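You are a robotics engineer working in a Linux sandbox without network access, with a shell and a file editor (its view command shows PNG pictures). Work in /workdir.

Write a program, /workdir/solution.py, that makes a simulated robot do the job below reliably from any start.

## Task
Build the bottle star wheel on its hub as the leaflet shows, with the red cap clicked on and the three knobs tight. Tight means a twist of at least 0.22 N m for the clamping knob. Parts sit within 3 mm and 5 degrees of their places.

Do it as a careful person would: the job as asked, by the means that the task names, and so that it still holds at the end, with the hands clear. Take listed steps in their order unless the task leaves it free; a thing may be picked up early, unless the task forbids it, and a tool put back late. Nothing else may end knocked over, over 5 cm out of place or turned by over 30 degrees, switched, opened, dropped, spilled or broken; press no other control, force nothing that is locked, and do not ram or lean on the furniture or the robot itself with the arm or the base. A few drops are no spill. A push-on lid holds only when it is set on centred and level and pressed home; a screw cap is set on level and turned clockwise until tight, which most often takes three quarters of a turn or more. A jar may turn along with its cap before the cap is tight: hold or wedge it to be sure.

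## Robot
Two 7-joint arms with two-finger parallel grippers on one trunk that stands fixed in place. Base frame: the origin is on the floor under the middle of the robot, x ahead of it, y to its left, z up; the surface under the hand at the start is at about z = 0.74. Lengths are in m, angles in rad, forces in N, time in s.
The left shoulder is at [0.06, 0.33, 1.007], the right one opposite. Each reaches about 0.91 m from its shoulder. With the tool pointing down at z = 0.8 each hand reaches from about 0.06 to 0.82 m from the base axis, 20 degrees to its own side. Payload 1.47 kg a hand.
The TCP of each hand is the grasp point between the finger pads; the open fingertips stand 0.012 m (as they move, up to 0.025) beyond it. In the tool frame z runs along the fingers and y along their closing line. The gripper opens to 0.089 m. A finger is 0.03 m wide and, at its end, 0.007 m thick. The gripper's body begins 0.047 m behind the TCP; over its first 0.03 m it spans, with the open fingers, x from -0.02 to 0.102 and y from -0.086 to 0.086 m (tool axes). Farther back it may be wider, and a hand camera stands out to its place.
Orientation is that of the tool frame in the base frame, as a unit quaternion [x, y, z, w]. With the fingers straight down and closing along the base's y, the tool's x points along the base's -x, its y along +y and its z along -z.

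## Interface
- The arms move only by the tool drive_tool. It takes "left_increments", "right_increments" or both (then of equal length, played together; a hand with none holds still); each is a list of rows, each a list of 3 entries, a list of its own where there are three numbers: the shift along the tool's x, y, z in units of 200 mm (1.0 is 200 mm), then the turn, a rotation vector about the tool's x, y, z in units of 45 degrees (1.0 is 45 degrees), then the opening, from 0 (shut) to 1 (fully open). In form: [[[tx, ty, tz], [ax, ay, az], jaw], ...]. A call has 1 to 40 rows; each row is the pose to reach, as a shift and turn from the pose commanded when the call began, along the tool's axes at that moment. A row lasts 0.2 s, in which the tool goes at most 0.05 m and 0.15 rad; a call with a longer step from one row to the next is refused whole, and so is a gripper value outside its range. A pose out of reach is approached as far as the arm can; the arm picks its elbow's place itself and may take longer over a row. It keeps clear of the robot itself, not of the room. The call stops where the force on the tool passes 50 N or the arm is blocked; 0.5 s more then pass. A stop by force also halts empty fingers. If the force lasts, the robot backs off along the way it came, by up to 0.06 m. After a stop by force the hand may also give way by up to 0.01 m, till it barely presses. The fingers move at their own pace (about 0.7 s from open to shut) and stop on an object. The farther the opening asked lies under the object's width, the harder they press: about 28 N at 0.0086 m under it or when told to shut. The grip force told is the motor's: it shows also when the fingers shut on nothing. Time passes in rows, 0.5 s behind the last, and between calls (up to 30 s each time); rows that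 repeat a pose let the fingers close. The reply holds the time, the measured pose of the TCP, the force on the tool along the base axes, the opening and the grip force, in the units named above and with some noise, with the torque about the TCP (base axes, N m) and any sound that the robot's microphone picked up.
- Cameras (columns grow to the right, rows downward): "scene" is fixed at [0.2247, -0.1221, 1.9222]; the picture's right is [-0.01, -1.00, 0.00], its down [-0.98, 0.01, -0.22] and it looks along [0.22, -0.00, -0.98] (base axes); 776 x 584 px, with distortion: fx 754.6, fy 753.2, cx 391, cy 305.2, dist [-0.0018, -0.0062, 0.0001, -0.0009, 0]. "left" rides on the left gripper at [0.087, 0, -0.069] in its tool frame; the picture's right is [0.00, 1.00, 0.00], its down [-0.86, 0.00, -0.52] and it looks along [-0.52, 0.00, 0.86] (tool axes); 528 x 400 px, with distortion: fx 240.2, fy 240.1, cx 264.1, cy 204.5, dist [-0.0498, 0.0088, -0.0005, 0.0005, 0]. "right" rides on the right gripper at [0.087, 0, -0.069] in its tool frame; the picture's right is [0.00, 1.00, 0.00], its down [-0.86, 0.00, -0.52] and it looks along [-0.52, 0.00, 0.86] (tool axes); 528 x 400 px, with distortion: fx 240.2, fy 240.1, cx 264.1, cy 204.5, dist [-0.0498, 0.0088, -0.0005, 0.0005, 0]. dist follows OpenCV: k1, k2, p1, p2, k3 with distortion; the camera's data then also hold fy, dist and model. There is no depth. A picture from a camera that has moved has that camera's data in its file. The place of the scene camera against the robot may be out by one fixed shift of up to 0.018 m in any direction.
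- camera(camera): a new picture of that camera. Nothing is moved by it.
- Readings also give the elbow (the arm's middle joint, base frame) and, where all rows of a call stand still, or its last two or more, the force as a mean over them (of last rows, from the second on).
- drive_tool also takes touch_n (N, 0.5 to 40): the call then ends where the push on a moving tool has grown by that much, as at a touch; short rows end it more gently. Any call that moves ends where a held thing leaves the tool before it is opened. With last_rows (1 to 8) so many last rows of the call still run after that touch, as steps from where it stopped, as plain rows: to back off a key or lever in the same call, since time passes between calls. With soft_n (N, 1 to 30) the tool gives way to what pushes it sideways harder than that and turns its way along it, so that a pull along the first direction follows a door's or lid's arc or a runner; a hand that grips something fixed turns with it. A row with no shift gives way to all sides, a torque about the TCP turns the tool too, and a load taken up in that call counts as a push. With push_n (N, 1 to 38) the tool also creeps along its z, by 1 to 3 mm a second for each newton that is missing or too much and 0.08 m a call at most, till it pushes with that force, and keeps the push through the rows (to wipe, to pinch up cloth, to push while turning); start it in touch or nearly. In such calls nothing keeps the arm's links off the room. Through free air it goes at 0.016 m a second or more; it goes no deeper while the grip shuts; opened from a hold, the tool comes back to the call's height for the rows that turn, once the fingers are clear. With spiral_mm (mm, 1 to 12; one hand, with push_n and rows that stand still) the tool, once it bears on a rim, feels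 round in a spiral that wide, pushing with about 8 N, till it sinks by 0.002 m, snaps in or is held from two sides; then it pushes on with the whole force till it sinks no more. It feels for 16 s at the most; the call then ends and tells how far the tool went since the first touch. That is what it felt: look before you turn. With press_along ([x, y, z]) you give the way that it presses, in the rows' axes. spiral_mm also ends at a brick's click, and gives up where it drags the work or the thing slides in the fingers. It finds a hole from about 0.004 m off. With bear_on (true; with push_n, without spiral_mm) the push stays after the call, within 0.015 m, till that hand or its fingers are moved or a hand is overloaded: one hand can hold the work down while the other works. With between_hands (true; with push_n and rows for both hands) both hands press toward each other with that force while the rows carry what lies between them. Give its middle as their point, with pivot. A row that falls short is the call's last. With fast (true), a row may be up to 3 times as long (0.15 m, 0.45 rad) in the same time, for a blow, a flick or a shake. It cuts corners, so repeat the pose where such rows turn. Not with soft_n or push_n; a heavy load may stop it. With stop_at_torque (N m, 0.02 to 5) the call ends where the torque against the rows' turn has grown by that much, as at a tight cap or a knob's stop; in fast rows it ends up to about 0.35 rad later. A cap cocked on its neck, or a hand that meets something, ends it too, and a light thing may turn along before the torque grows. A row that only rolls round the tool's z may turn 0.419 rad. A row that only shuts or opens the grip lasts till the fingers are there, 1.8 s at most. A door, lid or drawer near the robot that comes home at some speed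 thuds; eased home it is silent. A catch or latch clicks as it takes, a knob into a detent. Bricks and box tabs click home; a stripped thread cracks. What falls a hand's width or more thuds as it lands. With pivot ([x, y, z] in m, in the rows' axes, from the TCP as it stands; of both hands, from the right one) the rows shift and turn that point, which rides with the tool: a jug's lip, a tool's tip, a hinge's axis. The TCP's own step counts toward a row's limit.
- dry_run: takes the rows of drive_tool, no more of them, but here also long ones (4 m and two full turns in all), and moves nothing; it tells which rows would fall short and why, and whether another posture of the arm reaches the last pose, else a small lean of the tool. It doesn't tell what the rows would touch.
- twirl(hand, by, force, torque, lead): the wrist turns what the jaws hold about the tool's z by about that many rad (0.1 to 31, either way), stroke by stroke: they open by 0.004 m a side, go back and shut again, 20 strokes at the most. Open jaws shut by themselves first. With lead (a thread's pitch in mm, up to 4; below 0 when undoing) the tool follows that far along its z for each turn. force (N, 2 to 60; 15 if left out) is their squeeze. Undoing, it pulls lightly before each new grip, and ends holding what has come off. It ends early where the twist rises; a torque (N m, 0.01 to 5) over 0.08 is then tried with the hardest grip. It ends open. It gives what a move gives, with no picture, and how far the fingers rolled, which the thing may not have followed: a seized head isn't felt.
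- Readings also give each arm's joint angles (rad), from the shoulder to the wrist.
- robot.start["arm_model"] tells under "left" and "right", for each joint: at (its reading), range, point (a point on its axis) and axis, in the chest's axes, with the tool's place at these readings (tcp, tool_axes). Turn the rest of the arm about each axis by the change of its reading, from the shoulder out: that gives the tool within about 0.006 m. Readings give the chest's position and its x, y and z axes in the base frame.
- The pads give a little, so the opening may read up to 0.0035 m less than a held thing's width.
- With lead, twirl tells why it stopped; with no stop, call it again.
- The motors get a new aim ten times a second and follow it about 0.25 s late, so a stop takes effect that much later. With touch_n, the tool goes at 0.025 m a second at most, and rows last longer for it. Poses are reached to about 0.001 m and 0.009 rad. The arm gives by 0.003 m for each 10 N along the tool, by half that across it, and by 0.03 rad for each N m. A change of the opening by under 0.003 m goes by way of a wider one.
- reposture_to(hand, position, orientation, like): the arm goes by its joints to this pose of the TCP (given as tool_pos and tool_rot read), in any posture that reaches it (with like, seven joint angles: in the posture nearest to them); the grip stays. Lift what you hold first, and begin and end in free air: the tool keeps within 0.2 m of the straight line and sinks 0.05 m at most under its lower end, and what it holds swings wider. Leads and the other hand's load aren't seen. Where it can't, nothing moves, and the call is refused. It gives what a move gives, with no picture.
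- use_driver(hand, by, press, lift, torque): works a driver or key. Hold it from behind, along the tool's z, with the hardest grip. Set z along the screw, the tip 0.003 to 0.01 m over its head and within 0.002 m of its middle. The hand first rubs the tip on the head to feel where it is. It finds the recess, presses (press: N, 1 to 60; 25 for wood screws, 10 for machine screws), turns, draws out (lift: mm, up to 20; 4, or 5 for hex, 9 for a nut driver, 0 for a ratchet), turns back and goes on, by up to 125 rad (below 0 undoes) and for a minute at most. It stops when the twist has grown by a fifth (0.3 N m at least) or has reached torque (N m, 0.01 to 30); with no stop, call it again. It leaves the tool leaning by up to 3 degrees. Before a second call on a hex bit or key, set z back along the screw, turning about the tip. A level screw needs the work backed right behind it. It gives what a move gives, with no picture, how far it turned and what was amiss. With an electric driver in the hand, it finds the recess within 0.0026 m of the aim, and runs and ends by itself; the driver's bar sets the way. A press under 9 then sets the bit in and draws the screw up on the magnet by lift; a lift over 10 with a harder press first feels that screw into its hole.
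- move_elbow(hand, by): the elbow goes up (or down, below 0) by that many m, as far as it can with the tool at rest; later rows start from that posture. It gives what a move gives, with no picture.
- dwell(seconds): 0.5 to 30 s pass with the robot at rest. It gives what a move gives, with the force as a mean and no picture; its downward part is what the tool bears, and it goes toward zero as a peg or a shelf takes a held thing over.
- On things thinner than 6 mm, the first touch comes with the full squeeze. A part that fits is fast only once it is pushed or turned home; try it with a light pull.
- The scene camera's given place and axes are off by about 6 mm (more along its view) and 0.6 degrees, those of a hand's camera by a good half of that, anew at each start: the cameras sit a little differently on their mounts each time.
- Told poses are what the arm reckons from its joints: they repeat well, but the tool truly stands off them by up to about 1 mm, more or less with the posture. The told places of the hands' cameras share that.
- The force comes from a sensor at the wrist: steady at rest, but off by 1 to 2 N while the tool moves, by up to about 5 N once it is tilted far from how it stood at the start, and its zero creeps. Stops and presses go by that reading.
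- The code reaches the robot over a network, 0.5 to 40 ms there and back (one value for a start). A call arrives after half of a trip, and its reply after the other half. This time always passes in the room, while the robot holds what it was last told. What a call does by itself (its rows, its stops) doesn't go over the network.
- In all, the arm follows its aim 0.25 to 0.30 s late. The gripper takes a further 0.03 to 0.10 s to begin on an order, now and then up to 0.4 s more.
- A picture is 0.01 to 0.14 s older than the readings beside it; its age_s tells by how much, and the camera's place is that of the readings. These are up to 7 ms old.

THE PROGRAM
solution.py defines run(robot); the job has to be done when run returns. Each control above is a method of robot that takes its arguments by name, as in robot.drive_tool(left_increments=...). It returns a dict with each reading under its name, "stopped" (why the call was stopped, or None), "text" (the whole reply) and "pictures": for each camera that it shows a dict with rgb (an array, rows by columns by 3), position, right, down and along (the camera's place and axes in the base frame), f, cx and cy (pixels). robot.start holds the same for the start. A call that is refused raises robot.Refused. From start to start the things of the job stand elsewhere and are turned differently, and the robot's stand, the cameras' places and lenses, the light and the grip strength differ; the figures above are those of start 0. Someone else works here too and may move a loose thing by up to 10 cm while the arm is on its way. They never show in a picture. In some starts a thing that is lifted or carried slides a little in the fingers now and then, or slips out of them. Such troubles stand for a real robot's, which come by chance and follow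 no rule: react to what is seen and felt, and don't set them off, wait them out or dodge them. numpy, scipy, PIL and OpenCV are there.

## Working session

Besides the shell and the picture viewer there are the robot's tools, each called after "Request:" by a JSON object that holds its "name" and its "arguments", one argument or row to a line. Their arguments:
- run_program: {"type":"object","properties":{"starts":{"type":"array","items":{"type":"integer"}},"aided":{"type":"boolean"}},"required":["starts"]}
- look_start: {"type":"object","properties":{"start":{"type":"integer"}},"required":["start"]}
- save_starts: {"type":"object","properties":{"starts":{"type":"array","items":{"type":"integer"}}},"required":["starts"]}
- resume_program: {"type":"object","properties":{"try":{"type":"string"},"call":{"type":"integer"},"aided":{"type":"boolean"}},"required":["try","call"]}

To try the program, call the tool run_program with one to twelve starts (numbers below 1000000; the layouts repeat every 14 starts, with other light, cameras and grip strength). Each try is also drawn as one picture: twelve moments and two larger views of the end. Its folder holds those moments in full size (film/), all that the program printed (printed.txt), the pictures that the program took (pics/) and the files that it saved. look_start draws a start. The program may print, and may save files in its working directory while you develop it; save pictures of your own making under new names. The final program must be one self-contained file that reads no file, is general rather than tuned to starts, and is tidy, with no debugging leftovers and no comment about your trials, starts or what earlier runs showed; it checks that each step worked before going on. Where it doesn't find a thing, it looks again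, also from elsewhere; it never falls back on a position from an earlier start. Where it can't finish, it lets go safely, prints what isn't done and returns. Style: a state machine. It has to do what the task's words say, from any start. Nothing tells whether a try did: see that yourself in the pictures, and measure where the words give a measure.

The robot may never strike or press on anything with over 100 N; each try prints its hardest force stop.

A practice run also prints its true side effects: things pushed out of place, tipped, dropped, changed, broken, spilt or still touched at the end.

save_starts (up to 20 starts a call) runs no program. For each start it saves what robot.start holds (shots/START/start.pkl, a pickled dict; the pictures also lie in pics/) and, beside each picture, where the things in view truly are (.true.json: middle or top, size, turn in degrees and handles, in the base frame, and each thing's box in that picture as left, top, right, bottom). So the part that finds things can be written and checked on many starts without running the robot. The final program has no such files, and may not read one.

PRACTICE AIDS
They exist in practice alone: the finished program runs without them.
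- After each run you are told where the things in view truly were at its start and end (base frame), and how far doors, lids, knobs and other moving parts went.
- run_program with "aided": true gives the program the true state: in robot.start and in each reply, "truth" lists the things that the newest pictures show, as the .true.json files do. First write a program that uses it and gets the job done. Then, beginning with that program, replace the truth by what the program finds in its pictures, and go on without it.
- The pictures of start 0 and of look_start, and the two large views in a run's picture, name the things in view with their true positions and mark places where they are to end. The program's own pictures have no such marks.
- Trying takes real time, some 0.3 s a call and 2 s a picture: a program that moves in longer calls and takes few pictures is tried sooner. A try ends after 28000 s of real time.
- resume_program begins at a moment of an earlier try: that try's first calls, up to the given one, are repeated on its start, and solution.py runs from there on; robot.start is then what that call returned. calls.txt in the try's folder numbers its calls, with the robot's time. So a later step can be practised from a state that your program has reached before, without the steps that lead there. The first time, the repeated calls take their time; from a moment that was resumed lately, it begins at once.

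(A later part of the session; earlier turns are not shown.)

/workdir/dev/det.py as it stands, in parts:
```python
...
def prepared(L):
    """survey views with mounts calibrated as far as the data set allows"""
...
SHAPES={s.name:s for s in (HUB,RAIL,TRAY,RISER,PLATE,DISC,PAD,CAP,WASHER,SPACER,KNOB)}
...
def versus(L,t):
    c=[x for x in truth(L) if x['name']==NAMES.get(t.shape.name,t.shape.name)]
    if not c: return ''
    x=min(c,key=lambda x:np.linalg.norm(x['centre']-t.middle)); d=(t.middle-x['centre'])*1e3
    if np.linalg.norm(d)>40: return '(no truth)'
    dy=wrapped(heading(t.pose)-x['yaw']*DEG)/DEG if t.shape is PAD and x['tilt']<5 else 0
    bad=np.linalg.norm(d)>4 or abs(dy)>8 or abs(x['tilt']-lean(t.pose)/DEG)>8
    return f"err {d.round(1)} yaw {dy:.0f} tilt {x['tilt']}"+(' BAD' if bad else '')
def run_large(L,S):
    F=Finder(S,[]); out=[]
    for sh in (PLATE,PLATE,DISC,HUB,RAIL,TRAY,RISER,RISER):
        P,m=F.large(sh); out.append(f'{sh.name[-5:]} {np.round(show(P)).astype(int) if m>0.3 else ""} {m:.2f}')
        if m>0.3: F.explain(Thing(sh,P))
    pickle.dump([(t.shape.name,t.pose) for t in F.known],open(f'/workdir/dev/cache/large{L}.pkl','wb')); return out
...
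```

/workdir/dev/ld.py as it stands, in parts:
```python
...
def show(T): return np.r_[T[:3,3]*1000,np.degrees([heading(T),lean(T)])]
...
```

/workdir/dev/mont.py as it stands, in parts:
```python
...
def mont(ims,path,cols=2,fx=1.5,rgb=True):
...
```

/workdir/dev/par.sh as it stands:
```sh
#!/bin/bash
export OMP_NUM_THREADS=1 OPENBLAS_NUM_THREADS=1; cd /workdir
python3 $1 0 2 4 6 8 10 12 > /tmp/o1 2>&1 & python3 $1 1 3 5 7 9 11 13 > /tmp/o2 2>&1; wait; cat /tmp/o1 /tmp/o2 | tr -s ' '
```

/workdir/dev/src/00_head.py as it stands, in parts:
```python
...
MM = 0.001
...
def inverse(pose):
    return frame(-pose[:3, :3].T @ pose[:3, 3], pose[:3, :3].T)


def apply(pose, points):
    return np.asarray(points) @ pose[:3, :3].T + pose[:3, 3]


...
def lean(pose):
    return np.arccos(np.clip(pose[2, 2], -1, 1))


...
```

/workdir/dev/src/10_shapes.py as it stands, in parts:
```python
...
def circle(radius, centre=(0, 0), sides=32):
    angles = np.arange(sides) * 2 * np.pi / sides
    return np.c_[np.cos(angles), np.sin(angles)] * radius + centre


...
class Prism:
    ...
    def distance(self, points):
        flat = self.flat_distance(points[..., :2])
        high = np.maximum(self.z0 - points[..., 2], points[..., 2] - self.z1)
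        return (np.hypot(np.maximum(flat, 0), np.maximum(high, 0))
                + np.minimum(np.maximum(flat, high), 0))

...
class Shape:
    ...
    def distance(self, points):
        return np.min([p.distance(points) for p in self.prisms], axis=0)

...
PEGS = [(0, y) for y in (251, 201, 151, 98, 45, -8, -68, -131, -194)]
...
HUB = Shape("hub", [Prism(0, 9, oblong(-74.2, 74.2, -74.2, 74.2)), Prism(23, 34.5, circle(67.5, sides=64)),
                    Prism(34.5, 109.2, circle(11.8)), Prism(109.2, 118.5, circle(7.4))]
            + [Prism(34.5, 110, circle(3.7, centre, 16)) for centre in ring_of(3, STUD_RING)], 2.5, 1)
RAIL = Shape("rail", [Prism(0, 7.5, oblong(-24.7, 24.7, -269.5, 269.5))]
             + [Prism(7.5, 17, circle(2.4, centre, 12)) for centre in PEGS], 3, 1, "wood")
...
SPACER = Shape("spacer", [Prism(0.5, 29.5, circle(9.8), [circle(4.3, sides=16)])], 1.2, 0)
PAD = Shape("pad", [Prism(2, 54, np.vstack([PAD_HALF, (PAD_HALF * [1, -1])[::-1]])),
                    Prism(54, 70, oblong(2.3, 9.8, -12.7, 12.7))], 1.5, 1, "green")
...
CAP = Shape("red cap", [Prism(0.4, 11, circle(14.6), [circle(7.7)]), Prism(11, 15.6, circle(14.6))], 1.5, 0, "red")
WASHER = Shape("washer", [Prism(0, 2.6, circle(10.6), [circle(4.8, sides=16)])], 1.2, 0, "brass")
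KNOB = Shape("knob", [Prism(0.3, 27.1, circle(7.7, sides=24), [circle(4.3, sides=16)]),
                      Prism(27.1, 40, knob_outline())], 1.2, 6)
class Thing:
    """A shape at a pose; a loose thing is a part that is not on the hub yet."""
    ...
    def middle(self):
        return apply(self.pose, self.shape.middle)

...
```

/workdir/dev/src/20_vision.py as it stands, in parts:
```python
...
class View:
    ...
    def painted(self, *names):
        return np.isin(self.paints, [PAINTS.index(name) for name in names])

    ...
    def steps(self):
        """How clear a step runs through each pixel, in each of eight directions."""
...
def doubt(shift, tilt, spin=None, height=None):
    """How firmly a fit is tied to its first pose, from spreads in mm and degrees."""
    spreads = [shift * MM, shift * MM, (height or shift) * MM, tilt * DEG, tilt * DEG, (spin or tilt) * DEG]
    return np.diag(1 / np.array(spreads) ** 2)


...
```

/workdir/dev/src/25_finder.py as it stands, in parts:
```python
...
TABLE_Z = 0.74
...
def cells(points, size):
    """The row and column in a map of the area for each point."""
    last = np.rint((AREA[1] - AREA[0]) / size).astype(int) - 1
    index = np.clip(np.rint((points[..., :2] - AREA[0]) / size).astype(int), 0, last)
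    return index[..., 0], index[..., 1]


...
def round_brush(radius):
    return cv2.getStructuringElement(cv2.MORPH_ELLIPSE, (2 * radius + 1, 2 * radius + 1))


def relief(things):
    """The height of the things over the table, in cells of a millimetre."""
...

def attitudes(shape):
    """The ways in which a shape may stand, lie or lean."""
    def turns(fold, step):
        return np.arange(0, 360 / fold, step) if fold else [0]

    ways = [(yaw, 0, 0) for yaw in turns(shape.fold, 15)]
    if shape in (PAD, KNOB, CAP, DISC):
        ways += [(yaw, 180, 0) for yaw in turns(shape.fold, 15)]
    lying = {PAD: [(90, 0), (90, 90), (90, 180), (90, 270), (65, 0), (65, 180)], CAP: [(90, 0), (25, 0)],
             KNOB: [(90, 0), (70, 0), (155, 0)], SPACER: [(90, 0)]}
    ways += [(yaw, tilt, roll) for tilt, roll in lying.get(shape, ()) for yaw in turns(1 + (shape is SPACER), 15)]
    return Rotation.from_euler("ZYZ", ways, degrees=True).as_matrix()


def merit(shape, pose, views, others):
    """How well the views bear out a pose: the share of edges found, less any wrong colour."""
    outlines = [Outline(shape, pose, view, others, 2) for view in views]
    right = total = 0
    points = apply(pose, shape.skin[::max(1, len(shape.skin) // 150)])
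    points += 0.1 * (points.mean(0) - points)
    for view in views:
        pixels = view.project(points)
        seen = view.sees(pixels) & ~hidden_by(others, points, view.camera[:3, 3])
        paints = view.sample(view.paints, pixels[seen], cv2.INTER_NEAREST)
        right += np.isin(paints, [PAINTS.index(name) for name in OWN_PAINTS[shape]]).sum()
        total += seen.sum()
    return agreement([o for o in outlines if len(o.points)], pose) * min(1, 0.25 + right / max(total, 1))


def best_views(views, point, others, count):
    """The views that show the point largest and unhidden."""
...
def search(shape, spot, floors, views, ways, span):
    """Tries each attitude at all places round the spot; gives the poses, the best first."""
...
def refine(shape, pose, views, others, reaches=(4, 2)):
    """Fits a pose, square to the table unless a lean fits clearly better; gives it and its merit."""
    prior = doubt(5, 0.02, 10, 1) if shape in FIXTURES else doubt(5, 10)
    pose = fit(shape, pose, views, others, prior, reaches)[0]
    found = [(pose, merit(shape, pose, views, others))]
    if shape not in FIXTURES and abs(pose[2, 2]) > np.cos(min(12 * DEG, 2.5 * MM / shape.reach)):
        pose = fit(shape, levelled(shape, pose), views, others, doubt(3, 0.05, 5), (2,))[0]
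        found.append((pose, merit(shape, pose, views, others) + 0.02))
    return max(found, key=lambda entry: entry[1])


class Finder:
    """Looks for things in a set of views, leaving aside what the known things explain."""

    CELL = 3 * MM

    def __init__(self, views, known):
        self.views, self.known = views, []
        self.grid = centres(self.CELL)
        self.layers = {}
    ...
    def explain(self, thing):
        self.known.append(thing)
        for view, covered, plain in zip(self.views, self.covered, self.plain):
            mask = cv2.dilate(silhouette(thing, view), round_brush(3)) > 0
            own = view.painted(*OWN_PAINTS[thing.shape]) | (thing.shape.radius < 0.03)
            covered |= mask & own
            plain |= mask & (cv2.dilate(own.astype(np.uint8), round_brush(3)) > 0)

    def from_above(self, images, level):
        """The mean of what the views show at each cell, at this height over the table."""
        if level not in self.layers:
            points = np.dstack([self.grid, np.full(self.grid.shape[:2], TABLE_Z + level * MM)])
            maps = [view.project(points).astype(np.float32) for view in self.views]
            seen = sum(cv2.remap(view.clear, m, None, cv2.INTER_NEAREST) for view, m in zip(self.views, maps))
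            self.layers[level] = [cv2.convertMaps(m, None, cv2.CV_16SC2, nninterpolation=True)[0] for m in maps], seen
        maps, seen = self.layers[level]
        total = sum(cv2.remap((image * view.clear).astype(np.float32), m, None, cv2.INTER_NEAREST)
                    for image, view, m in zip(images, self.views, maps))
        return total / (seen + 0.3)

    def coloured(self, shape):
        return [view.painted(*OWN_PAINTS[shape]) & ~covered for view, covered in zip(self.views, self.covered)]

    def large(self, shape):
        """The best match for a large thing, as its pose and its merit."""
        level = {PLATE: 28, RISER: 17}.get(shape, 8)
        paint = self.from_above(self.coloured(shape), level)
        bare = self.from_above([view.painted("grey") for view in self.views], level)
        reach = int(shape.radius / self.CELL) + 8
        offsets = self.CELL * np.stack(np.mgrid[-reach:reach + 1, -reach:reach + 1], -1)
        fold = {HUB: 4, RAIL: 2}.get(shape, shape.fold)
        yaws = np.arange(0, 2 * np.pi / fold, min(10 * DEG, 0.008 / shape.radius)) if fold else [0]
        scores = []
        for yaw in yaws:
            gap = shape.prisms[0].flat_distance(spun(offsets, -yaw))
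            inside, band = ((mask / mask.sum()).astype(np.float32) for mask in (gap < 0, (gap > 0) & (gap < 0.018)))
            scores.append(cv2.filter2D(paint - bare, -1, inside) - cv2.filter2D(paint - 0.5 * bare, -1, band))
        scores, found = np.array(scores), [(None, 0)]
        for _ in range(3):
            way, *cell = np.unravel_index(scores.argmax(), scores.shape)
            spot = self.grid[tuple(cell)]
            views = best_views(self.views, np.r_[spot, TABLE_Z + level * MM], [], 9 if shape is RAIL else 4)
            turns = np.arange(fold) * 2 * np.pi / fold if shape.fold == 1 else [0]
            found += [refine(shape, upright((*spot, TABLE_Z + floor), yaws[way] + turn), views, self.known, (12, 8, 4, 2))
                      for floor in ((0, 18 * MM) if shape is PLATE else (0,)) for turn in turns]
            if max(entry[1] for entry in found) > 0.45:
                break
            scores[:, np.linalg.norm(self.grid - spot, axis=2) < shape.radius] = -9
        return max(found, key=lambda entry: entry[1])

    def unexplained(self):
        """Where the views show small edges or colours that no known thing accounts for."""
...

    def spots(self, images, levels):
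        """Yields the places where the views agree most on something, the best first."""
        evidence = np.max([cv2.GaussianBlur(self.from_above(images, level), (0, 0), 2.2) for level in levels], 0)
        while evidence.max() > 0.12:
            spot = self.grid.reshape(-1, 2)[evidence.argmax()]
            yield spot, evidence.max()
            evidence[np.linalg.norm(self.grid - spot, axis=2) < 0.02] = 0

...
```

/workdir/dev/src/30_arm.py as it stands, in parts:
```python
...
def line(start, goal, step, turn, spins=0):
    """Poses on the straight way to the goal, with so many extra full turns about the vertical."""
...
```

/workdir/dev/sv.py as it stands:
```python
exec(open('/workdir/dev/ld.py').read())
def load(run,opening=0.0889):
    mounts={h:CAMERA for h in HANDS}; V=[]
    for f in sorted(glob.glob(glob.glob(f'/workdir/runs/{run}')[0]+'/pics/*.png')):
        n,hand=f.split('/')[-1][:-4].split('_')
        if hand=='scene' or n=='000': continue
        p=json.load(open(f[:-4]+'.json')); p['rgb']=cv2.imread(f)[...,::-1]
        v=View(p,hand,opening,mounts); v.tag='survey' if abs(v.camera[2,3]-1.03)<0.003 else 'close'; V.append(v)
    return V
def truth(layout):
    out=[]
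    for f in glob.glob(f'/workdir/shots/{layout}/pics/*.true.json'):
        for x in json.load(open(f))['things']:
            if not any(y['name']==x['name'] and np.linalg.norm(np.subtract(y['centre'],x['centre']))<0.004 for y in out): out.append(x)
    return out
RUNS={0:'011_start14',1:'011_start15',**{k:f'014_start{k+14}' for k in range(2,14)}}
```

```bash
cd /workdir; python3 - <<'E'
p='dev/src/25_finder.py'; s=open(p).read()
s=s.replace("doubt(5, 0.02, 10, 1) if","doubt(5, 0.02, 10, 1 if shape is HUB else 0.1) if")
s=s.replace("return total / (seen + 0.3)","return total / (seen + 0.5)")
s=s.replace('''class Finder:''','''def possible(shape, pose, others):
    """Whether a thing can be there: not inside the table or another thing."""
    skin = apply(pose, shape.skin)
    if skin[:, 2].min() < TABLE_Z - 7 * MM:
        return False
    inner = apply(pose, shape.middle) + 0.8 * (skin - apply(pose, shape.middle))
    for other in others:
        if np.linalg.norm(other.middle - apply(pose, shape.middle)) < other.shape.reach + shape.reach:
            if np.mean(other.shape.distance(apply(inverse(other.pose), inner)) < 0) > 0.2:
                return False
    return True


class Finder:''')
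a=s.index('    def spots(')
s=s[:a]+'''    def evidence(self, shapes):
        """Where the views agree that one of these small things is on the table."""
        images = self.coloured(shapes[0]) if shapes[0] in (PAD, CAP) else self.unexplained()
        evidence = np.max([cv2.GaussianBlur(self.from_above(images, level), (0, 0), 2.2) for level in (10, 22, 36)], 0)
        table = self.from_above([view.painted("grey") | plain for view, plain in zip(self.views, self.plain)], 0)
        return evidence * np.clip(cv2.GaussianBlur(table, (0, 0), 12) / 0.2 - 2, 0, 1)

    def small(self, shapes, spot):
        """The best match near the spot among these shapes: the shape, its pose and its merit."""
        near = [thing for thing in self.known if thing.shape.radius > 0.03
                and np.linalg.norm(thing.middle[:2] - spot) < thing.shape.reach + 0.02]
        heights = relief(near)[cells(spot + np.vstack([circle(r * MM, sides=8) for r in (4, 8, 13)]), MM)]
        floors = TABLE_Z + np.unique(np.round(np.percentile(heights, [0, 40, 85]) / (4 * MM))) * 4 * MM
        on_peg = any(np.linalg.norm(apply(inverse(thing.pose), np.r_[spot, TABLE_Z])[:2] - MM * np.array(PEGS),
                                    axis=1).min() < 0.012 for thing in near if thing.shape is RAIL)
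        views = best_views(self.views, np.r_[spot, floors[-1] + 0.02], self.known, 5)
        found = [(None, None, 0)]
        for shape in shapes if views else ():
            resting = [TABLE_Z + 18 * MM] if shape is WASHER and on_peg else floors
            poses = search(shape, spot, resting, views, attitudes(shape), 18 if shape is PAD else 12)
            for pose in poses[:{PAD: 6, KNOB: 4}.get(shape, 2)]:
                pose, score = refine(shape, pose, views, self.known)
                if apply(pose, shape.skin)[:, 2].min() < resting[-1] + 6 * MM and possible(shape, pose, self.known):
                    found.append((shape, pose, score))
        return max(found, key=lambda entry: entry[2])

    def gather(self, missing, where=None):
        """Finds as many of the missing small shapes as it can, where the mask of cells allows."""
        missing, things = list(missing), []
        for kinds in ((PAD,), (CAP,), (WASHER, SPACER, KNOB)):
            allowed = np.ones(self.grid.shape[:2]) * (1 if where is None else where)
            evidence, misses = None, 0
            while misses < 12 and any(shape in missing for shape in kinds):
                evidence = self.evidence(kinds) if evidence is None else evidence
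                spot = self.grid.reshape(-1, 2)[(evidence * allowed).argmax()]
                if (evidence * allowed).max() < 0.1:
                    break
                shape, pose, score = self.small([shape for shape in kinds if shape in missing], spot)
                allowed[np.linalg.norm(self.grid - spot, axis=2) < 0.014] = 0
                LOG(spot, evidence, shape, pose, score)
                if score > 0.33:
                    things.append(Thing(shape, pose, loose=True))
                    missing.remove(shape)
                    self.explain(things[-1])
                    evidence = None
                else:
                    misses += 1
        return things
'''
s=s.replace('''            if max(entry[1] for entry in found) > 0.45:
''','''            found = [entry for entry in found if entry[1] == 0 or possible(shape, entry[0], self.known)]
            if max(entry[1] for entry in found) > 0.45:
''')
open(p,'w').write(s)
E
cat > /tmp/b.py <<'E'
exec(open('/workdir/dev/det.py').read())
for L in map(int,sys.argv[1:]):
    V,S=prepared(L); t0=time.time(); o=run_large(L,S); F=Finder(S,large(L)); miss=[]
    def LOG(spot,ev,sh,P,m):
        if m<=0.33: miss.append('%s %s %.2f'%((spot*1e3).round(),sh and sh.name,m))
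    want=[PAD]*6+[CAP]+[SPACER,KNOB,WASHER]*3
    T=F.gather(want)
    print(L,len(T),'%.0fs'%(time.time()-t0),o[4],o[7],'missed:',miss)
    for t in T:
        vv=versus(L,t); m=merit(t.shape,t.pose,best_views(S,t.middle,[],5),[k for k in F.known if k is not t])
        if 'BAD' in vv or m<0.5 or lean(t.pose)>0.1 or ('no truth' in vv and t.shape is not KNOB): print('   ',t.shape.name,show(t.pose).round(),'%.2f'%m,vv,flush=True)
    pickle.dump([(t.shape.name,t.pose) for t in F.known],open(f'/workdir/dev/cache/all{L}.pkl','wb'))
E
dev/par.sh /tmp/b.py
```

```text
0 13 38s rail [ 331 -165 740 0 0] 0.68 riser 0.06 missed: ['[ 735. -152.] spacer 0.25', '[ 735. -137.] spacer 0.24', '[ 735. -167.] spacer 0.24', '[ 738. -182.] knob 0.22', '[ 738. -197.] knob 0.28', '[ 732. -122.] knob 0.22', '[ 738. -212.] knob 0.29', '[ 732. -107.] knob 0.22', '[ 753. -287.] knob 0.25', '[729. -92.] knob 0.25', '[ 747. -272.] washer 0.18', '[ 738. -287.] washer 0.08']
 pad [336. 103. 754. -10. 91.] 0.44 err [ 3.8 1.6 -10.6] yaw 0 tilt 62 BAD
 red cap [ 298. -353. 744. 167. 21.] 0.82 
 knob [ 519. -355. 783. 137. 141.] 0.52 (no truth)
 knob [ 523. -326. 748. 95. 76.] 0.48 (no truth)
 knob [ 116. -330. 742. -2. 6.] 0.39 (no truth)
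2 13 30s rail [330 -63 740 0 0] 0.47 riser 0.04 missed: ['[ 444. -701.] knob 0.14', '[480. 598.] knob 0.15', '[471. 586.] knob 0.08', '[489. 586.] knob 0.12', '[ 456. -692.] knob 0.15', '[456. 592.] knob 0.16', '[276. 391.] knob 0.18', '[672. 598.] knob 0.23', '[495. 601.] knob 0.18', '[ 609. -695.] knob 0.14', '[ 468. -683.] knob 0.11', '[273. 376.] None 0.00']
 pad [438. 311. 757. 47. 95.] 0.45 err [-1.2 1.2 3.2] yaw 0 tilt 90
 spacer [ 415. -264. 736. 1. 0.] 0.52 err [-0.1 0.7 -4.3] yaw 0 tilt 0 BAD
 knob [407. -50. 737. -8. 0.] 0.46 err [ 0.6 -0.4 -3. ] yaw 0 tilt 0
 knob [ 410. -141. 736. 32. 0.] 0.43 (no truth)
4 13 29s rail [ 331 -165 740 0 0] 0.53 riser 0.04 missed: ['[372. 499.] knob 0.20', '[489. 538.] knob 0.15', '[357. 493.] knob 0.20', '[474. 541.] knob 0.15', '[279. 25.] washer 0.04', '[504. 541.] washer 0.06', '[381. 511.] washer 0.11', '[459. 541.] washer 0.05', '[387. 496.] washer 0.11', '[435. 541.] washer 0.04', '[294. 22.] None 0.00', '[855. 490.] washer 0.03']
 knob [ 536. -573. 741. 10. 0.] 0.48 (no truth)
6 13 29s rail [ 380 -215 740 0 0] 0.67 riser [ 626 -469 740 1 0] 0.80 missed: ['[402. 457.] knob 0.22', '[702. 451.] knob 0.20', '[678. 451.] washer 0.03', '[414. 466.] None 0.00', '[417. 451.] washer 0.08', '[474. 466.] washer 0.06', '[432. 454.] washer 0.06', '[447. 454.] None 0.00', '[663. 448.] washer 0.03', '[489. 460.] washer 0.06', '[645. 448.] washer 0.03', '[ 315. -323.] None 0.00']
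 spacer [ 419. -297. 747. -83. 87.] 0.50 err [-0. 0.7 -1. ] yaw 0 tilt 90
 spacer [413. 201. 744. -8. 0.] 0.50 err [ 0.8 -0.3 -0.4] yaw 0 tilt 0
8 13 27s rail [381 -65 740 0 0] 0.64 riser 0.00 missed: ['[504. 589.] spacer 0.22', '[486. 598.] spacer 0.24', '[471. 586.] washer 0.05', '[456. 592.] spacer 0.18', '[504. 604.] spacer 0.24', '[ 459. -698.] spacer 0.16', '[486. 583.] washer 0.03', '[471. 601.] spacer 0.18', '[ 318. -218.] washer 0.10', '[444. 601.] washer 0.10', '[ 588. -695.] None 0.00', '[513. 577.] washer 0.03']
 knob [ 471. -129. 740. 56. 0.] 0.47 (no truth)
 knob [621. 40. 740. -21. 0.] 0.48 err [ 1.8 -0.2 -0.1] yaw 0 tilt 0
10 13 26s rail [331 -65 740 0 0] 0.40 riser [ 575 -320 740 -1 0] 0.77 missed: ['[ 447. -698.] washer 0.08', '[ 462. -686.] washer 0.04', '[483. 592.] washer 0.11', '[468. 592.] washer 0.07', '[ 726. -308.] washer 0.30', '[453. 598.] washer 0.06', '[498. 589.] None 0.00', '[279. 397.] None 0.00', '[672. 604.] washer 0.03', '[ 276. -272.] None 0.00', '[282. 412.] washer 0.04', '[ 477. -686.] washer 0.04']
 knob [ 494. -164. 780. -156. 180.] 0.70 (no truth)
 knob [ 438. -236. 779. -169. 180.] 0.65 (no truth)
 knob [ 425. 150. 754. -159. 88.] 0.45 err [-0.2 1.4 -1.1] yaw 0 tilt 90
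12 12 31s rail [ 430 -164 740 0 0] 0.66 riser 0.00 missed: ['[ 807. -311.] knob 0.28', '[606. 175.] knob 0.19', '[402. 496.] knob 0.21', '[624. 55.] knob 0.19', '[ 822. -314.] washer 0.27', '[615. 211.] knob 0.25', '[126. 337.] knob 0.29', '[ 360. -425.] knob 0.17', '[ 360. -410.] knob 0.12', '[ 792. -311.] knob 0.17', '[417. 493.] knob 0.21', '[609. 160.] knob 0.18']
 spacer [465. -24. 747. 52. 84.] 0.36 err [2.2 0.4 0. ] yaw 0 tilt 90
1 13 34s rail [ 329 -265 740 0 0] 0.48 riser 0.05 missed: ['[384. 91.] knob 0.25', '[120. 349.] knob 0.29', '[ 627. -515.] knob 0.25', '[258. -29.] washer 0.02', '[258. 277.] None 0.00', '[258. -53.] washer 0.02', '[423. 403.] washer 0.05', '[456. 403.] washer 0.03', '[258. 109.] washer 0.06', '[ 705. -320.] washer 0.22', '[258. 13.] washer 0.05', '[ 711. -182.] washer 0.16']
 pad [ 408. -15. 750. -143. 90.] 0.51 err [ 0.3 -1.3 -0.5] yaw 0 tilt 90
 spacer [ 122. 320. 747. -176. 69.] 0.52 (no truth)
 knob [ 407. -182. 739. 26. 0.] 0.48 err [-0.9 -0.2 -1.3] yaw 0 tilt 0
 knob [ 284. -430. 740. 67. 0.] 0.44 (no truth)
3 12 30s rail [ 330 -166 740 0 0] 0.61 riser 0.00 missed: ['[369. 499.] knob 0.15', '[354. 493.] knob 0.15', '[ 276. -284.] spacer 0.26', '[480. 502.] spacer 0.17', '[294. 34.] washer 0.24', '[294. 310.] spacer 0.25', '[279. 34.] spacer 0.19', '[366. 484.] spacer 0.10', '[495. 502.] spacer 0.14', '[ 369. -779.] spacer 0.22', '[ 276. -428.] spacer 0.11', '[294. 19.] washer 0.21']
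 knob [ 640. -320. 738. 46. 0.] 0.49 (no truth)
 knob [ 610. -240. 738. 30. 0.] 0.43 (no truth)
5 13 25s rail [380 -15 740 0 0] 0.57 riser 0.03 missed: ['[ 417. -650.] washer 0.03', '[ 432. -650.] knob 0.26', '[ 471. -653.] knob 0.25', '[ 402. -650.] knob 0.26', '[ 447. -653.] washer 0.04', '[ 387. -647.] washer 0.04', '[ 459. -662.] washer 0.02', '[798. 202.] washer 0.26', '[ 567. -641.] None 0.00', '[657. 634.] washer 0.03', '[ 522. -650.] washer 0.05', '[ 480. -641.] washer 0.05']
 knob [ 730. 68. 782. -152. 180.] 0.60 (no truth)
7 13 28s rail [330 -65 740 0 0] 0.70 riser 0.02 missed: ['[ 447. -701.] knob 0.20', '[ 459. -692.] washer 0.07', '[726. 190.] washer 0.26', '[ 447. -716.] washer 0.09', '[465. 592.] washer 0.07', '[480. 586.] None 0.00', '[450. 592.] washer 0.08', '[675. 601.] washer 0.03', '[ 447. -731.] washer 0.02', '[714. 181.] washer 0.07', '[477. 601.] washer 0.11', '[492. 595.] washer 0.08']
 pad [ 392. 233. 752. -170. 84.] 0.48 err [0.6 0.9 0.8] yaw 0 tilt 85
 knob [ 648. -86. 754. -103. 88.] 0.49 err [ 0.1 0.6 -1.1] yaw 0 tilt 90
9 12 31s rail [329 -15 740 0 0] 0.50 riser 0.04 missed: ['[ 630. -251.] washer 0.14', '[ 489. -644.] knob 0.20', '[ 513. -650.] knob 0.11', '[ 627. -275.] washer 0.17', '[ 561. -647.] knob 0.22', '[696. 313.] washer 0.26', '[ 612. -254.] washer 0.21', '[276. 391.] knob 0.29', '[639. 637.] knob 0.21', '[ 474. -641.] knob 0.18', '[ 621. -239.] knob 0.27', '[624. 631.] knob 0.15']
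 knob [424. -58. 739. -6. 0.] 0.49 err [-0.1 0.4 -0.6] yaw 0 tilt 0
11 10 28s rail [ 281 -116 740 0 0] 0.56 riser [527 170 740 -25 0] 0.36 missed: ['[471. 553.] spacer 0.30', '[456. 559.] spacer 0.30', '[ 228. -449.] knob 0.18', '[486. 550.] spacer 0.23', '[ 231. -434.] knob 0.29', '[ 231. -248.] knob 0.22', '[ 231. -464.] spacer 0.17', '[480. 565.] spacer 0.30', '[441. 556.] spacer 0.25', '[426. 553.] spacer 0.27', '[ 246. -248.] knob 0.29', '[411. 553.] spacer 0.30']
 pad [ 226. 206. 743. -176. 0.] 0.76 err [3. 0.3 2.8] yaw -1 tilt 0 BAD
 spacer [ 239. -181. 740. -1. 0.] 0.38 err [ 0. -0.2 -0.6] yaw 0 tilt 0
13 13 28s rail [ 381 -215 740 0 0] 0.62 riser 0.04 missed: ['[396. 451.] spacer 0.23', '[696. 448.] spacer 0.22', '[411. 451.] spacer 0.24', '[426. 451.] spacer 0.22', '[681. 448.] spacer 0.22', '[441. 451.] spacer 0.21', '[666. 448.] washer 0.02', '[711. 448.] washer 0.02', '[381. 451.] None 0.00', '[456. 448.] washer 0.04', '[726. 445.] None 0.00', '[405. 466.] washer 0.07']
 pad [ 355. 122. 750. -168. 89.] 0.53 err [0.6 0.2 1.1] yaw 0 tilt 90
 pad [458. -20. 739. 27. 0.] 0.46 err [ 0.2 -0.1 -1.5] yaw 1 tilt 0
 knob [ 467. -103. 739. 43. 0.] 0.46 (no truth)
 knob [ 538. -378. 739. 16. 0.] 0.46 err [ 0.6 -0.2 -0.6] yaw 0 tilt 0
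 spacer [ 685. -222. 740. 7. 0.] 0.42 err [ 0.3 -1.2 -0.1] yaw 0 tilt 0
```

```bash
cd /workdir; python3 - <<'E'
p='dev/src/25_finder.py'; s=open(p).read()
a=s.index('def attitudes('); b=s.index('def merit(')
s=s[:a]+'''def attitudes(shape, standing):
    """The ways in which a shape may stand, or else lie, lean or stand on its head."""
    def turns(fold):
        return np.arange(0, 360 / fold, 15) if fold else [0]

    lying = {PAD: [(tilt, roll) for tilt in (65, 90, 115) for roll in (0, 90, 180, 270)],
             KNOB: [(70, 0), (90, 0), (150, 0)], CAP: [(25, 0), (90, 0)], SPACER: [(90, 0)], WASHER: []}[shape]
    ways = [(yaw, 0 if standing else 180, 0) for yaw in turns(shape.fold)]
    if not standing:
        ways += [(yaw, tilt, roll) for tilt, roll in lying for yaw in turns(2 if shape is SPACER else 1)]
    return Rotation.from_euler("ZYZ", ways, degrees=True).as_matrix()


'''+s[b:]
s=s.replace('''        evidence = np.max([cv2.GaussianBlur(self.from_above(images, level), (0, 0), 2.2) for level in (10, 22, 36)], 0)
        table = self.from_above([view.painted("grey") | plain for view, plain in zip(self.views, self.plain)], 0)
        return evidence * np.clip(cv2.GaussianBlur(table, (0, 0), 12) / 0.2 - 2, 0, 1)
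''','''        return np.max([cv2.GaussianBlur(self.from_above(images, level), (0, 0), 2.2) for level in (10, 22, 36)], 0)

    def ground(self, hub):
        """Masks of the cells: the open table top, and the leaflet that stands behind the hub."""
        bare = self.from_above([view.painted("grey") | plain for view, plain in zip(self.views, self.plain)], 0)
        other = self.from_above([~view.painted("grey") & ~plain for view, plain in zip(self.views, self.plain)], 0)
        patches = ndimage.label(cv2.morphologyEx((bare > other).astype(np.uint8), cv2.MORPH_OPEN, round_brush(4)))[0]
        top = np.zeros(bare.shape, np.uint8)
        cv2.fillConvexPoly(top, cv2.convexHull(cv2.findNonZero(np.uint8(patches == patches[cells(hub, self.CELL)]))), 1)
        behind = (self.grid[..., 0] > hub[0] + 0.12) & (np.abs(self.grid[..., 1] - hub[1]) < 0.45)
        wall = cv2.morphologyEx(np.uint8((other > 3 * bare) & behind), cv2.MORPH_CLOSE, round_brush(2))
        wall = cv2.morphologyEx(wall, cv2.MORPH_OPEN, round_brush(8))
        return cv2.erode(top, round_brush(3)) > cv2.dilate(wall, round_brush(5)), wall > 0
''')
a=s.index('        on_peg = any(')
s=s[:a]+'''        on_peg = any(np.linalg.norm(peg - spot) < 0.012 for peg in self.pegs())
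        views = best_views(self.views, np.r_[spot, floors[-1] + 0.02], self.known, 5)
        found = [(None, None, 0)]
        for standing in (True, False) if views else ():
            for shape in shapes:
                resting = [TABLE_Z + 18 * MM] if shape is WASHER and on_peg else floors
                poses = search(shape, spot, resting, views, attitudes(shape, standing), 18 if shape is PAD else 12)
                for pose in poses[:{PAD: 4 if standing else 12, KNOB: 2 if standing else 5}.get(shape, 2)]:
                    pose, score = refine(shape, pose, views, self.known)
                    if apply(pose, shape.skin)[:, 2].min() < resting[-1] + 6 * MM and possible(shape, pose, self.known):
                        found.append((shape, pose, score))
            if shapes[0].colour and max(entry[2] for entry in found) > 0.66:
                break
        return max(found, key=lambda entry: entry[2])

    def pegs(self):
        return [apply(thing.pose, np.r_[peg, 0] * MM)[:2] for thing in self.known if thing.shape is RAIL for peg in PEGS]

    def gather(self, missing, where):
        """Finds as many of the missing small shapes as it can, on the cells of this mask."""
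        missing, things = list(missing), []

        def take(shapes, spot, least):
            shape, pose, score = self.small(shapes, spot)
            LOG(spot, least, shape, pose, score)
            if score > least:
                things.append(Thing(shape, pose, loose=True))
                missing.remove(shape)
                self.explain(things[-1])
            return score > least

        for kinds in ((PAD,), (CAP,), (WASHER,), (SPACER, KNOB, WASHER)):
            if kinds == (WASHER,):
                for peg in sorted(self.pegs(), key=lambda peg: np.linalg.norm(peg - np.mean(self.pegs(), 0))):
                    if WASHER in missing and where[cells(peg, self.CELL)]:
                        take(kinds, peg, 0.4)
                continue
            allowed, evidence, misses = where.copy(), None, 0
            while misses < 10 and any(shape in missing for shape in kinds):
                evidence = self.evidence(kinds) if evidence is None else evidence
                if (evidence * allowed).max() < 0.1:
                    break
                spot = self.grid.reshape(-1, 2)[(evidence * allowed).argmax()]
                allowed[np.linalg.norm(self.grid - spot, axis=2) < 0.016] = False
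                if take([shape for shape in kinds if shape in missing], spot, 0.33):
                    evidence = None
                else:
                    misses += 1
        return things
'''
open(p,'w').write(s)
E
cat > /tmp/a.py <<'E'
exec(open('/workdir/dev/det.py').read())
ims=[]
for L in (0,1,3,9,11,12):
    V,S=prepared(L); K=[Thing(SHAPES[n],p) for n,p in pickle.load(open(f'/workdir/dev/cache/all{L}.pkl','rb'))]
    F=Finder(S,[t for t in K if t.shape not in (SPACER,KNOB,WASHER)])
    top,wall=F.ground([t for t in K if t.shape is HUB][0].pose[:3,3]); ev=F.evidence((KNOB,))
    im=np.dstack([ev*255,ev*255*top+40*top*(1-ev),np.maximum(wall*255,ev*255*top)]).astype(np.uint8)[::-1,::-1]
    ims.append(im)
mont(ims,'view/a.png',cols=2,fx=1.4)
E
python3 /tmp/a.py
```

```text
(no output)
```

View /workdir/view/a.png

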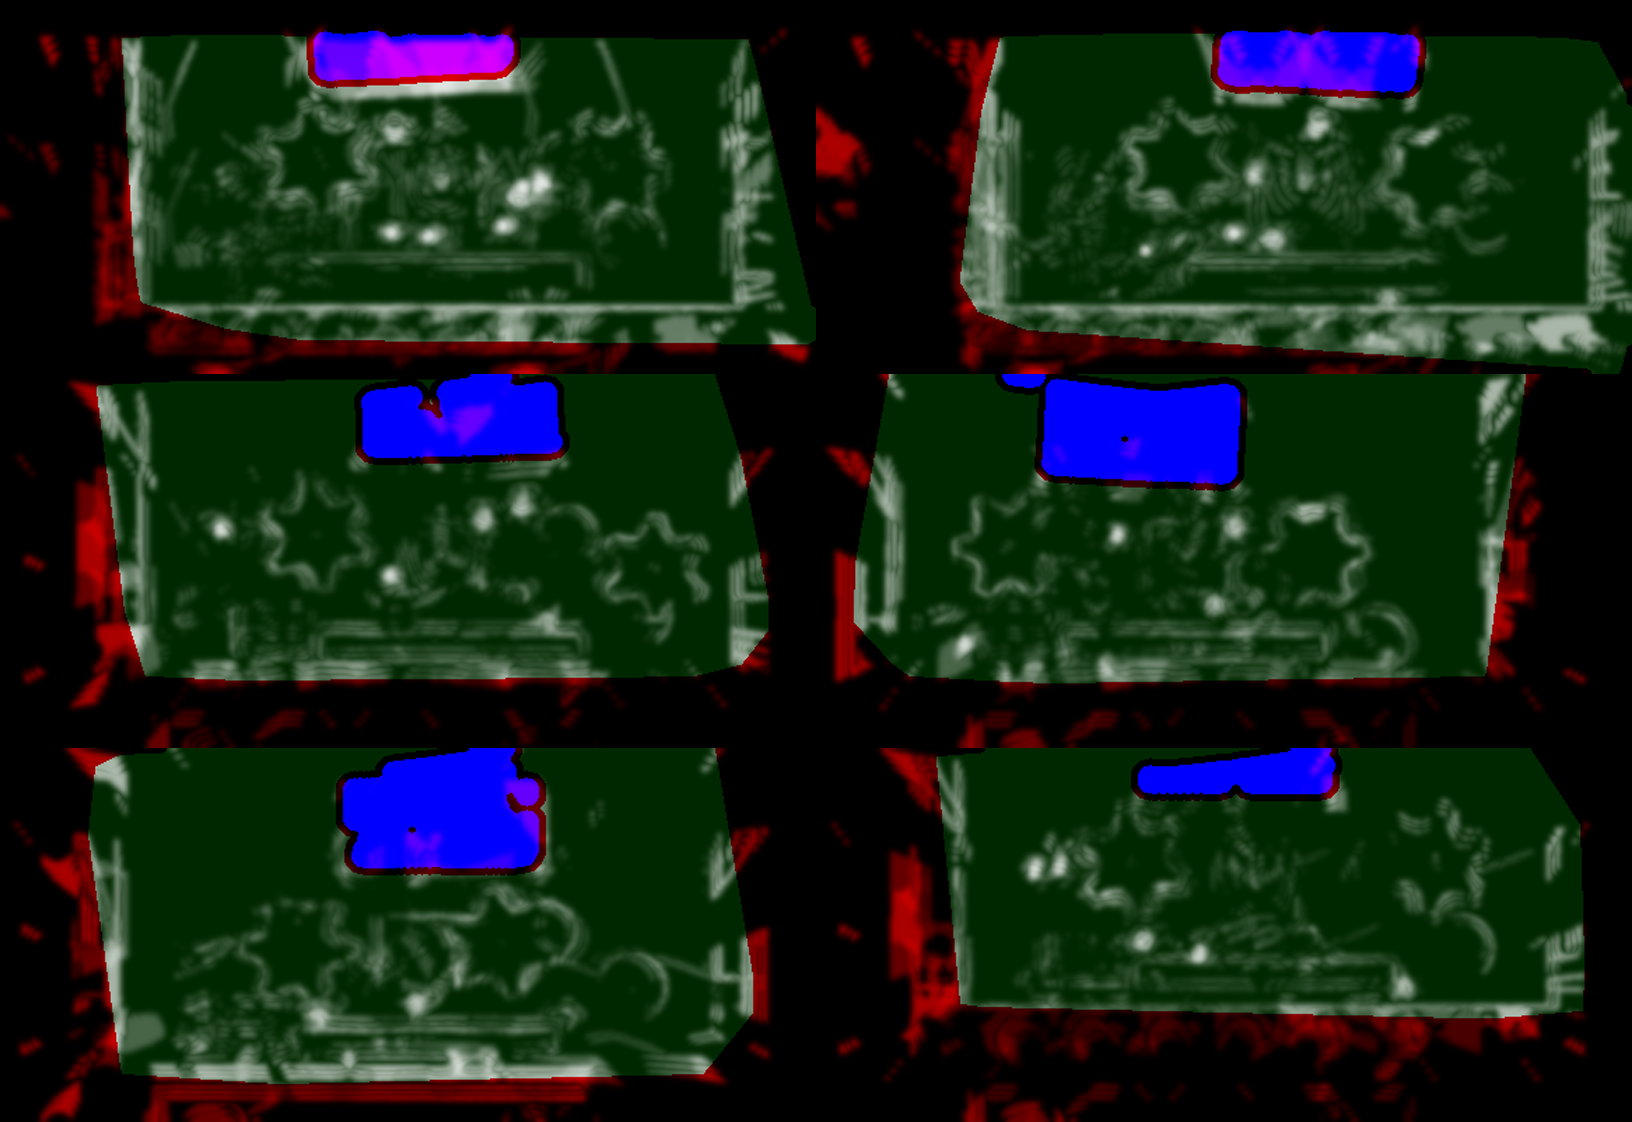

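```bash
cd /workdir; python3 - <<'E'
p='dev/src/25_finder.py'; s=open(p).read()
s=s.replace('''        return np.max([cv2.GaussianBlur(self.from_above(images, level), (0, 0), 2.2) for level in (10, 22, 36)], 0)
''','''        bars = [cv2.line(np.zeros((33, 33), np.uint8), end, (32 - end[0], 32 - end[1]), 1)
                for end in np.rint(16 + circle(16, sides=24)[:12]).astype(int).tolist()]
        layers = [cv2.GaussianBlur(self.from_above(images, level), (0, 0), 2.2) for level in (10, 22, 36)]
        return np.max([layer - 0.8 * np.max([cv2.morphologyEx(layer, cv2.MORPH_OPEN, bar) for bar in bars], 0)
                       for layer in layers], 0)
''')
s=s.replace('''        patches = ndimage.label(cv2.morphologyEx((bare > other).astype(np.uint8), cv2.MORPH_OPEN, round_brush(4)))[0]
''','''        edges = self.from_above([cv2.dilate(np.uint8((view.steps.max(0) > 0.3) & ~plain), round_brush(3))
                                 for view, plain in zip(self.views, self.plain)], 0)
        patches = ndimage.label(cv2.morphologyEx(np.uint8(bare > other + 1.5 * edges), cv2.MORPH_OPEN, round_brush(4)))[0]
        patches = patches == np.bincount(patches[patches > 0]).argmax()
''').replace("np.uint8(patches == patches[cells(hub, self.CELL)])","np.uint8(patches)").replace("return cv2.erode(top, round_brush(3)) >","return top >")
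open(p,'w').write(s)
p='/tmp/b.py'; s=open(p).read()
s=s.replace("T=F.gather(want)","T=F.gather(want,F.ground([t for t in F.known if t.shape is HUB][0].pose[:3,3])[0])").replace("if m<=0.33: miss","if 0.25<m<=ev: miss").replace("o[4],o[7],","").replace("m<0.5","m<0.42")
open(p,'w').write(s)
E
python3 /tmp/a.py; dev/par.sh /tmp/b.py
```

```text
0 16 41s missed: []
 pad [339. 105. 748. -10. 61.] 0.74 err [ 0.8 -0.3 0.8] yaw 0 tilt 62
 red cap [ 298. -353. 744. 0. 20.] 0.82 
 spacer [ 413. -121. 770. 178. 180.] 0.63 err [0.6 0.4 0.3] yaw 0 tilt 0 BAD
 knob [ 518. -355. 782. 138. 139.] 0.55 (no truth)
 knob [ 523. -326. 748. 95. 76.] 0.48 (no truth)
2 14 38s missed: ['[330. -18.] washer 0.33', '[ 342. -692.] knob 0.28', '[492. 241.] knob 0.28', '[ 324. -692.] knob 0.31']
 pad [435. 306. 757. 55. 91.] 0.42 err [-1.4 -0.2 5.4] yaw 0 tilt 90 BAD
 washer [330. -72. 756. 135. 180.] 0.50 err [-0. 0.5 -3.8] yaw 0 tilt 0 BAD
 spacer [ 415. -264. 736. 1. 0.] 0.52 err [-0.1 0.7 -4.3] yaw 0 tilt 0 BAD
 spacer [ 384. 204. 770. -178. 180.] 0.76 err [-0.5 0.6 0.5] yaw 0 tilt 0 BAD
4 16 29s missed: ['[ 327. -779.] knob 0.29']
 spacer [402. 73. 770. 177. 180.] 0.66 err [-0.1 -0.3 0.7] yaw 0 tilt 0 BAD
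 spacer [ 351. 82. 778. -177. 180.] 0.68 err [ 0.4 -0.9 0.4] yaw 0 tilt 0 BAD
6 16 26s missed: ['[ 753. -209.] knob 0.25']
 spacer [ 449. -298. 748. -94. 90.] 0.49 err [ 0.2 0.4 -0.8] yaw 0 tilt 90
 spacer [413. 201. 774. 173. 180.] 0.50 err [ 0.8 -0.3 0.1] yaw 0 tilt 0 BAD
8 16 26s missed: ['[ 387. -707.] spacer 0.28']
 spacer [ 445. -29. 770. -179. 180.] 0.61 err [ 0.6 -0.5 0.1] yaw 0 tilt 0 BAD
 spacer [ 331. 311. 771. -179. 180.] 0.73 err [ 0.5 -0.3 0.9] yaw 0 tilt 0 BAD
10 16 21s missed: []
 washer [330. -20. 757. 0. 0.] 0.40 err [-0.2 0.3 -0.8] yaw 0 tilt 0
 washer [ 329. 33. 759. -179. 180.] 0.57 err [-0.8 0.3 -1.1] yaw 0 tilt 0 BAD
 knob [ 438. -236. 779. -169. 180.] 0.65 (no truth)
 knob [ 494. -164. 780. -156. 180.] 0.70 (no truth)
 knob [ 425. 150. 754. -157. 88.] 0.44 err [-0.1 1.5 -1.1] yaw 0 tilt 90
 spacer [480. 127. 769. 175. 180.] 0.60 err [-0.1 0.2 -0.5] yaw 0 tilt 0 BAD
12 15 37s missed: ['[ 816. -311.] knob 0.30', '[ 705. -776.] knob 0.30', '[612. 211.] knob 0.25']
 spacer [465. -24. 747. 52. 84.] 0.36 err [2.2 0.4 0. ] yaw 0 tilt 90
 spacer [656. 329. 770. 179. 180.] 0.58 err [ 0.7 -0.6 0.6] yaw 0 tilt 0 BAD
 spacer [ 664. 275. 770. -179. 180.] 0.56 err [ 0.7 -0.7 0.2] yaw 0 tilt 0 BAD
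1 16 55s missed: ['[ 624. -512.] knob 0.26', '[ 702. -479.] knob 0.27', '[ 636. -524.] knob 0.26']
 pad [ 408. -14. 749. -139. 90.] 0.53 err [ 0.4 -1.2 -0.6] yaw 0 tilt 90
 washer [ 329. -221. 759. -174. 180.] 0.57 err [-0.6 -0.6 -1.4] yaw 0 tilt 0 BAD
 washer [ 330. -274. 759. -165. 180.] 0.60 err [ 0. -0.8 -1.3] yaw 0 tilt 0 BAD
 spacer [419. -97. 770. 172. 180.] 0.60 err [-0.1 0.2 0.4] yaw 0 tilt 0 BAD
3 15 40s missed: ['[ 675. -788.] knob 0.33', '[ 270. -284.] spacer 0.28', '[ 339. -788.] spacer 0.26', '[ 366. -791.] spacer 0.30', '[ 693. -791.] spacer 0.26', '[291. 310.] spacer 0.25', '[735. 22.] spacer 0.31']
 washer [ 330. -120. 761. -147. 180.] 0.64 err [-0. -0.4 0.3] yaw 0 tilt 0 BAD
 washer [ 330. -173. 761. -177. 180.] 0.64 err [-0.2 -0.4 0.3] yaw 0 tilt 0 BAD
 spacer [ 586. 324. 770. -178. 180.] 0.60 err [-0.8 -0.8 -0. ] yaw 0 tilt 0 BAD
 spacer [487. -38. 769. 178. 180.] 0.58 err [-0.4 -1.2 -0.6] yaw 0 tilt 0 BAD
5 16 28s missed: []
 washer [380. 29. 760. 178. 180.] 0.63 err [-0. -0.5 -0.4] yaw 0 tilt 0 BAD
 washer [ 380. -23. 761. -178. 180.] 0.62 err [ 0. -0.4 0.3] yaw 0 tilt 0 BAD
 spacer [501. 430. 770. 178. 180.] 0.69 err [-0.2 -1.1 0.4] yaw 0 tilt 0 BAD
 knob [ 730. 68. 782. -152. 180.] 0.60 (no truth)
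 spacer [437. 94. 769. 176. 180.] 0.58 err [-0. -0.9 -0.7] yaw 0 tilt 0 BAD
7 16 36s missed: ['[294. 589.] knob 0.30', '[ 882. -689.] knob 0.30', '[861. 577.] knob 0.28']
 pad [ 392. 233. 750. -169. 83.] 0.52 err [ 0.7 1.3 -0.9] yaw 0 tilt 85
 washer [ 330. -20. 761. -175. 180.] 0.48 err [0.4 0.2 0.9] yaw 0 tilt 0 BAD
 knob [648. -85. 754. 69. 89.] 0.50 err [ 0.2 0.5 -1.5] yaw 0 tilt 90
9 16 29s missed: []
 washer [329. 30. 758. -5. 21.] 0.49 err [-1. -0.2 0. ] yaw 0 tilt 0 BAD
 washer [329. -23. 758. -4. 12.] 0.41 err [-0.5 -0.4 0.3] yaw 0 tilt 0 BAD
 washer [ 329. 83. 762. -146. 180.] 0.57 err [-0.7 0. 2. ] yaw 0 tilt 0 BAD
 spacer [573. 152. 770. 178. 177.] 0.62 err [-0.4 -0.8 0.8] yaw 0 tilt 0 BAD
 spacer [705. 285. 750. -48. 92.] 0.40 (no truth)
 knob [ 945. 661. 751. -116. 76.] 0.58 (no truth)
11 16 26s missed: ['[246. 49.] knob 0.32', '[ 660. -353.] spacer 0.29']
 washer [ 280. -124. 761. -153. 180.] 0.58 err [ 0.5 -0.9 0.8] yaw 0 tilt 0 BAD
 spacer [ 239. -181. 740. -1. 0.] 0.38 err [ 0. -0.2 -0.6] yaw 0 tilt 0
 knob [ 220. -704. 782. -177. 140.] 0.28 (no truth)
 spacer [262. 50. 780. 180. 180.] 0.35 err [ 2.2 -1.1 2.1] yaw 0 tilt 0 BAD
 spacer [239. 421. 755. -29. 91.] 0.35 (no truth)
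13 16 34s missed: []
 pad [ 354. 122. 750. -160. 89.] 0.54 err [0.4 0.3 0.9] yaw 0 tilt 90
 washer [ 380. -117. 759. 157. 180.] 0.56 err [ 0.3 0.2 -0.9] yaw 0 tilt 0 BAD
 spacer [ 611. -323. 769. -176. 180.] 0.56 err [ 0.9 -0.9 -0.7] yaw 0 tilt 0 BAD
 spacer [ 685. -222. 740. 7. 0.] 0.42 err [ 0.3 -1.2 -0.1] yaw 0 tilt 0
```

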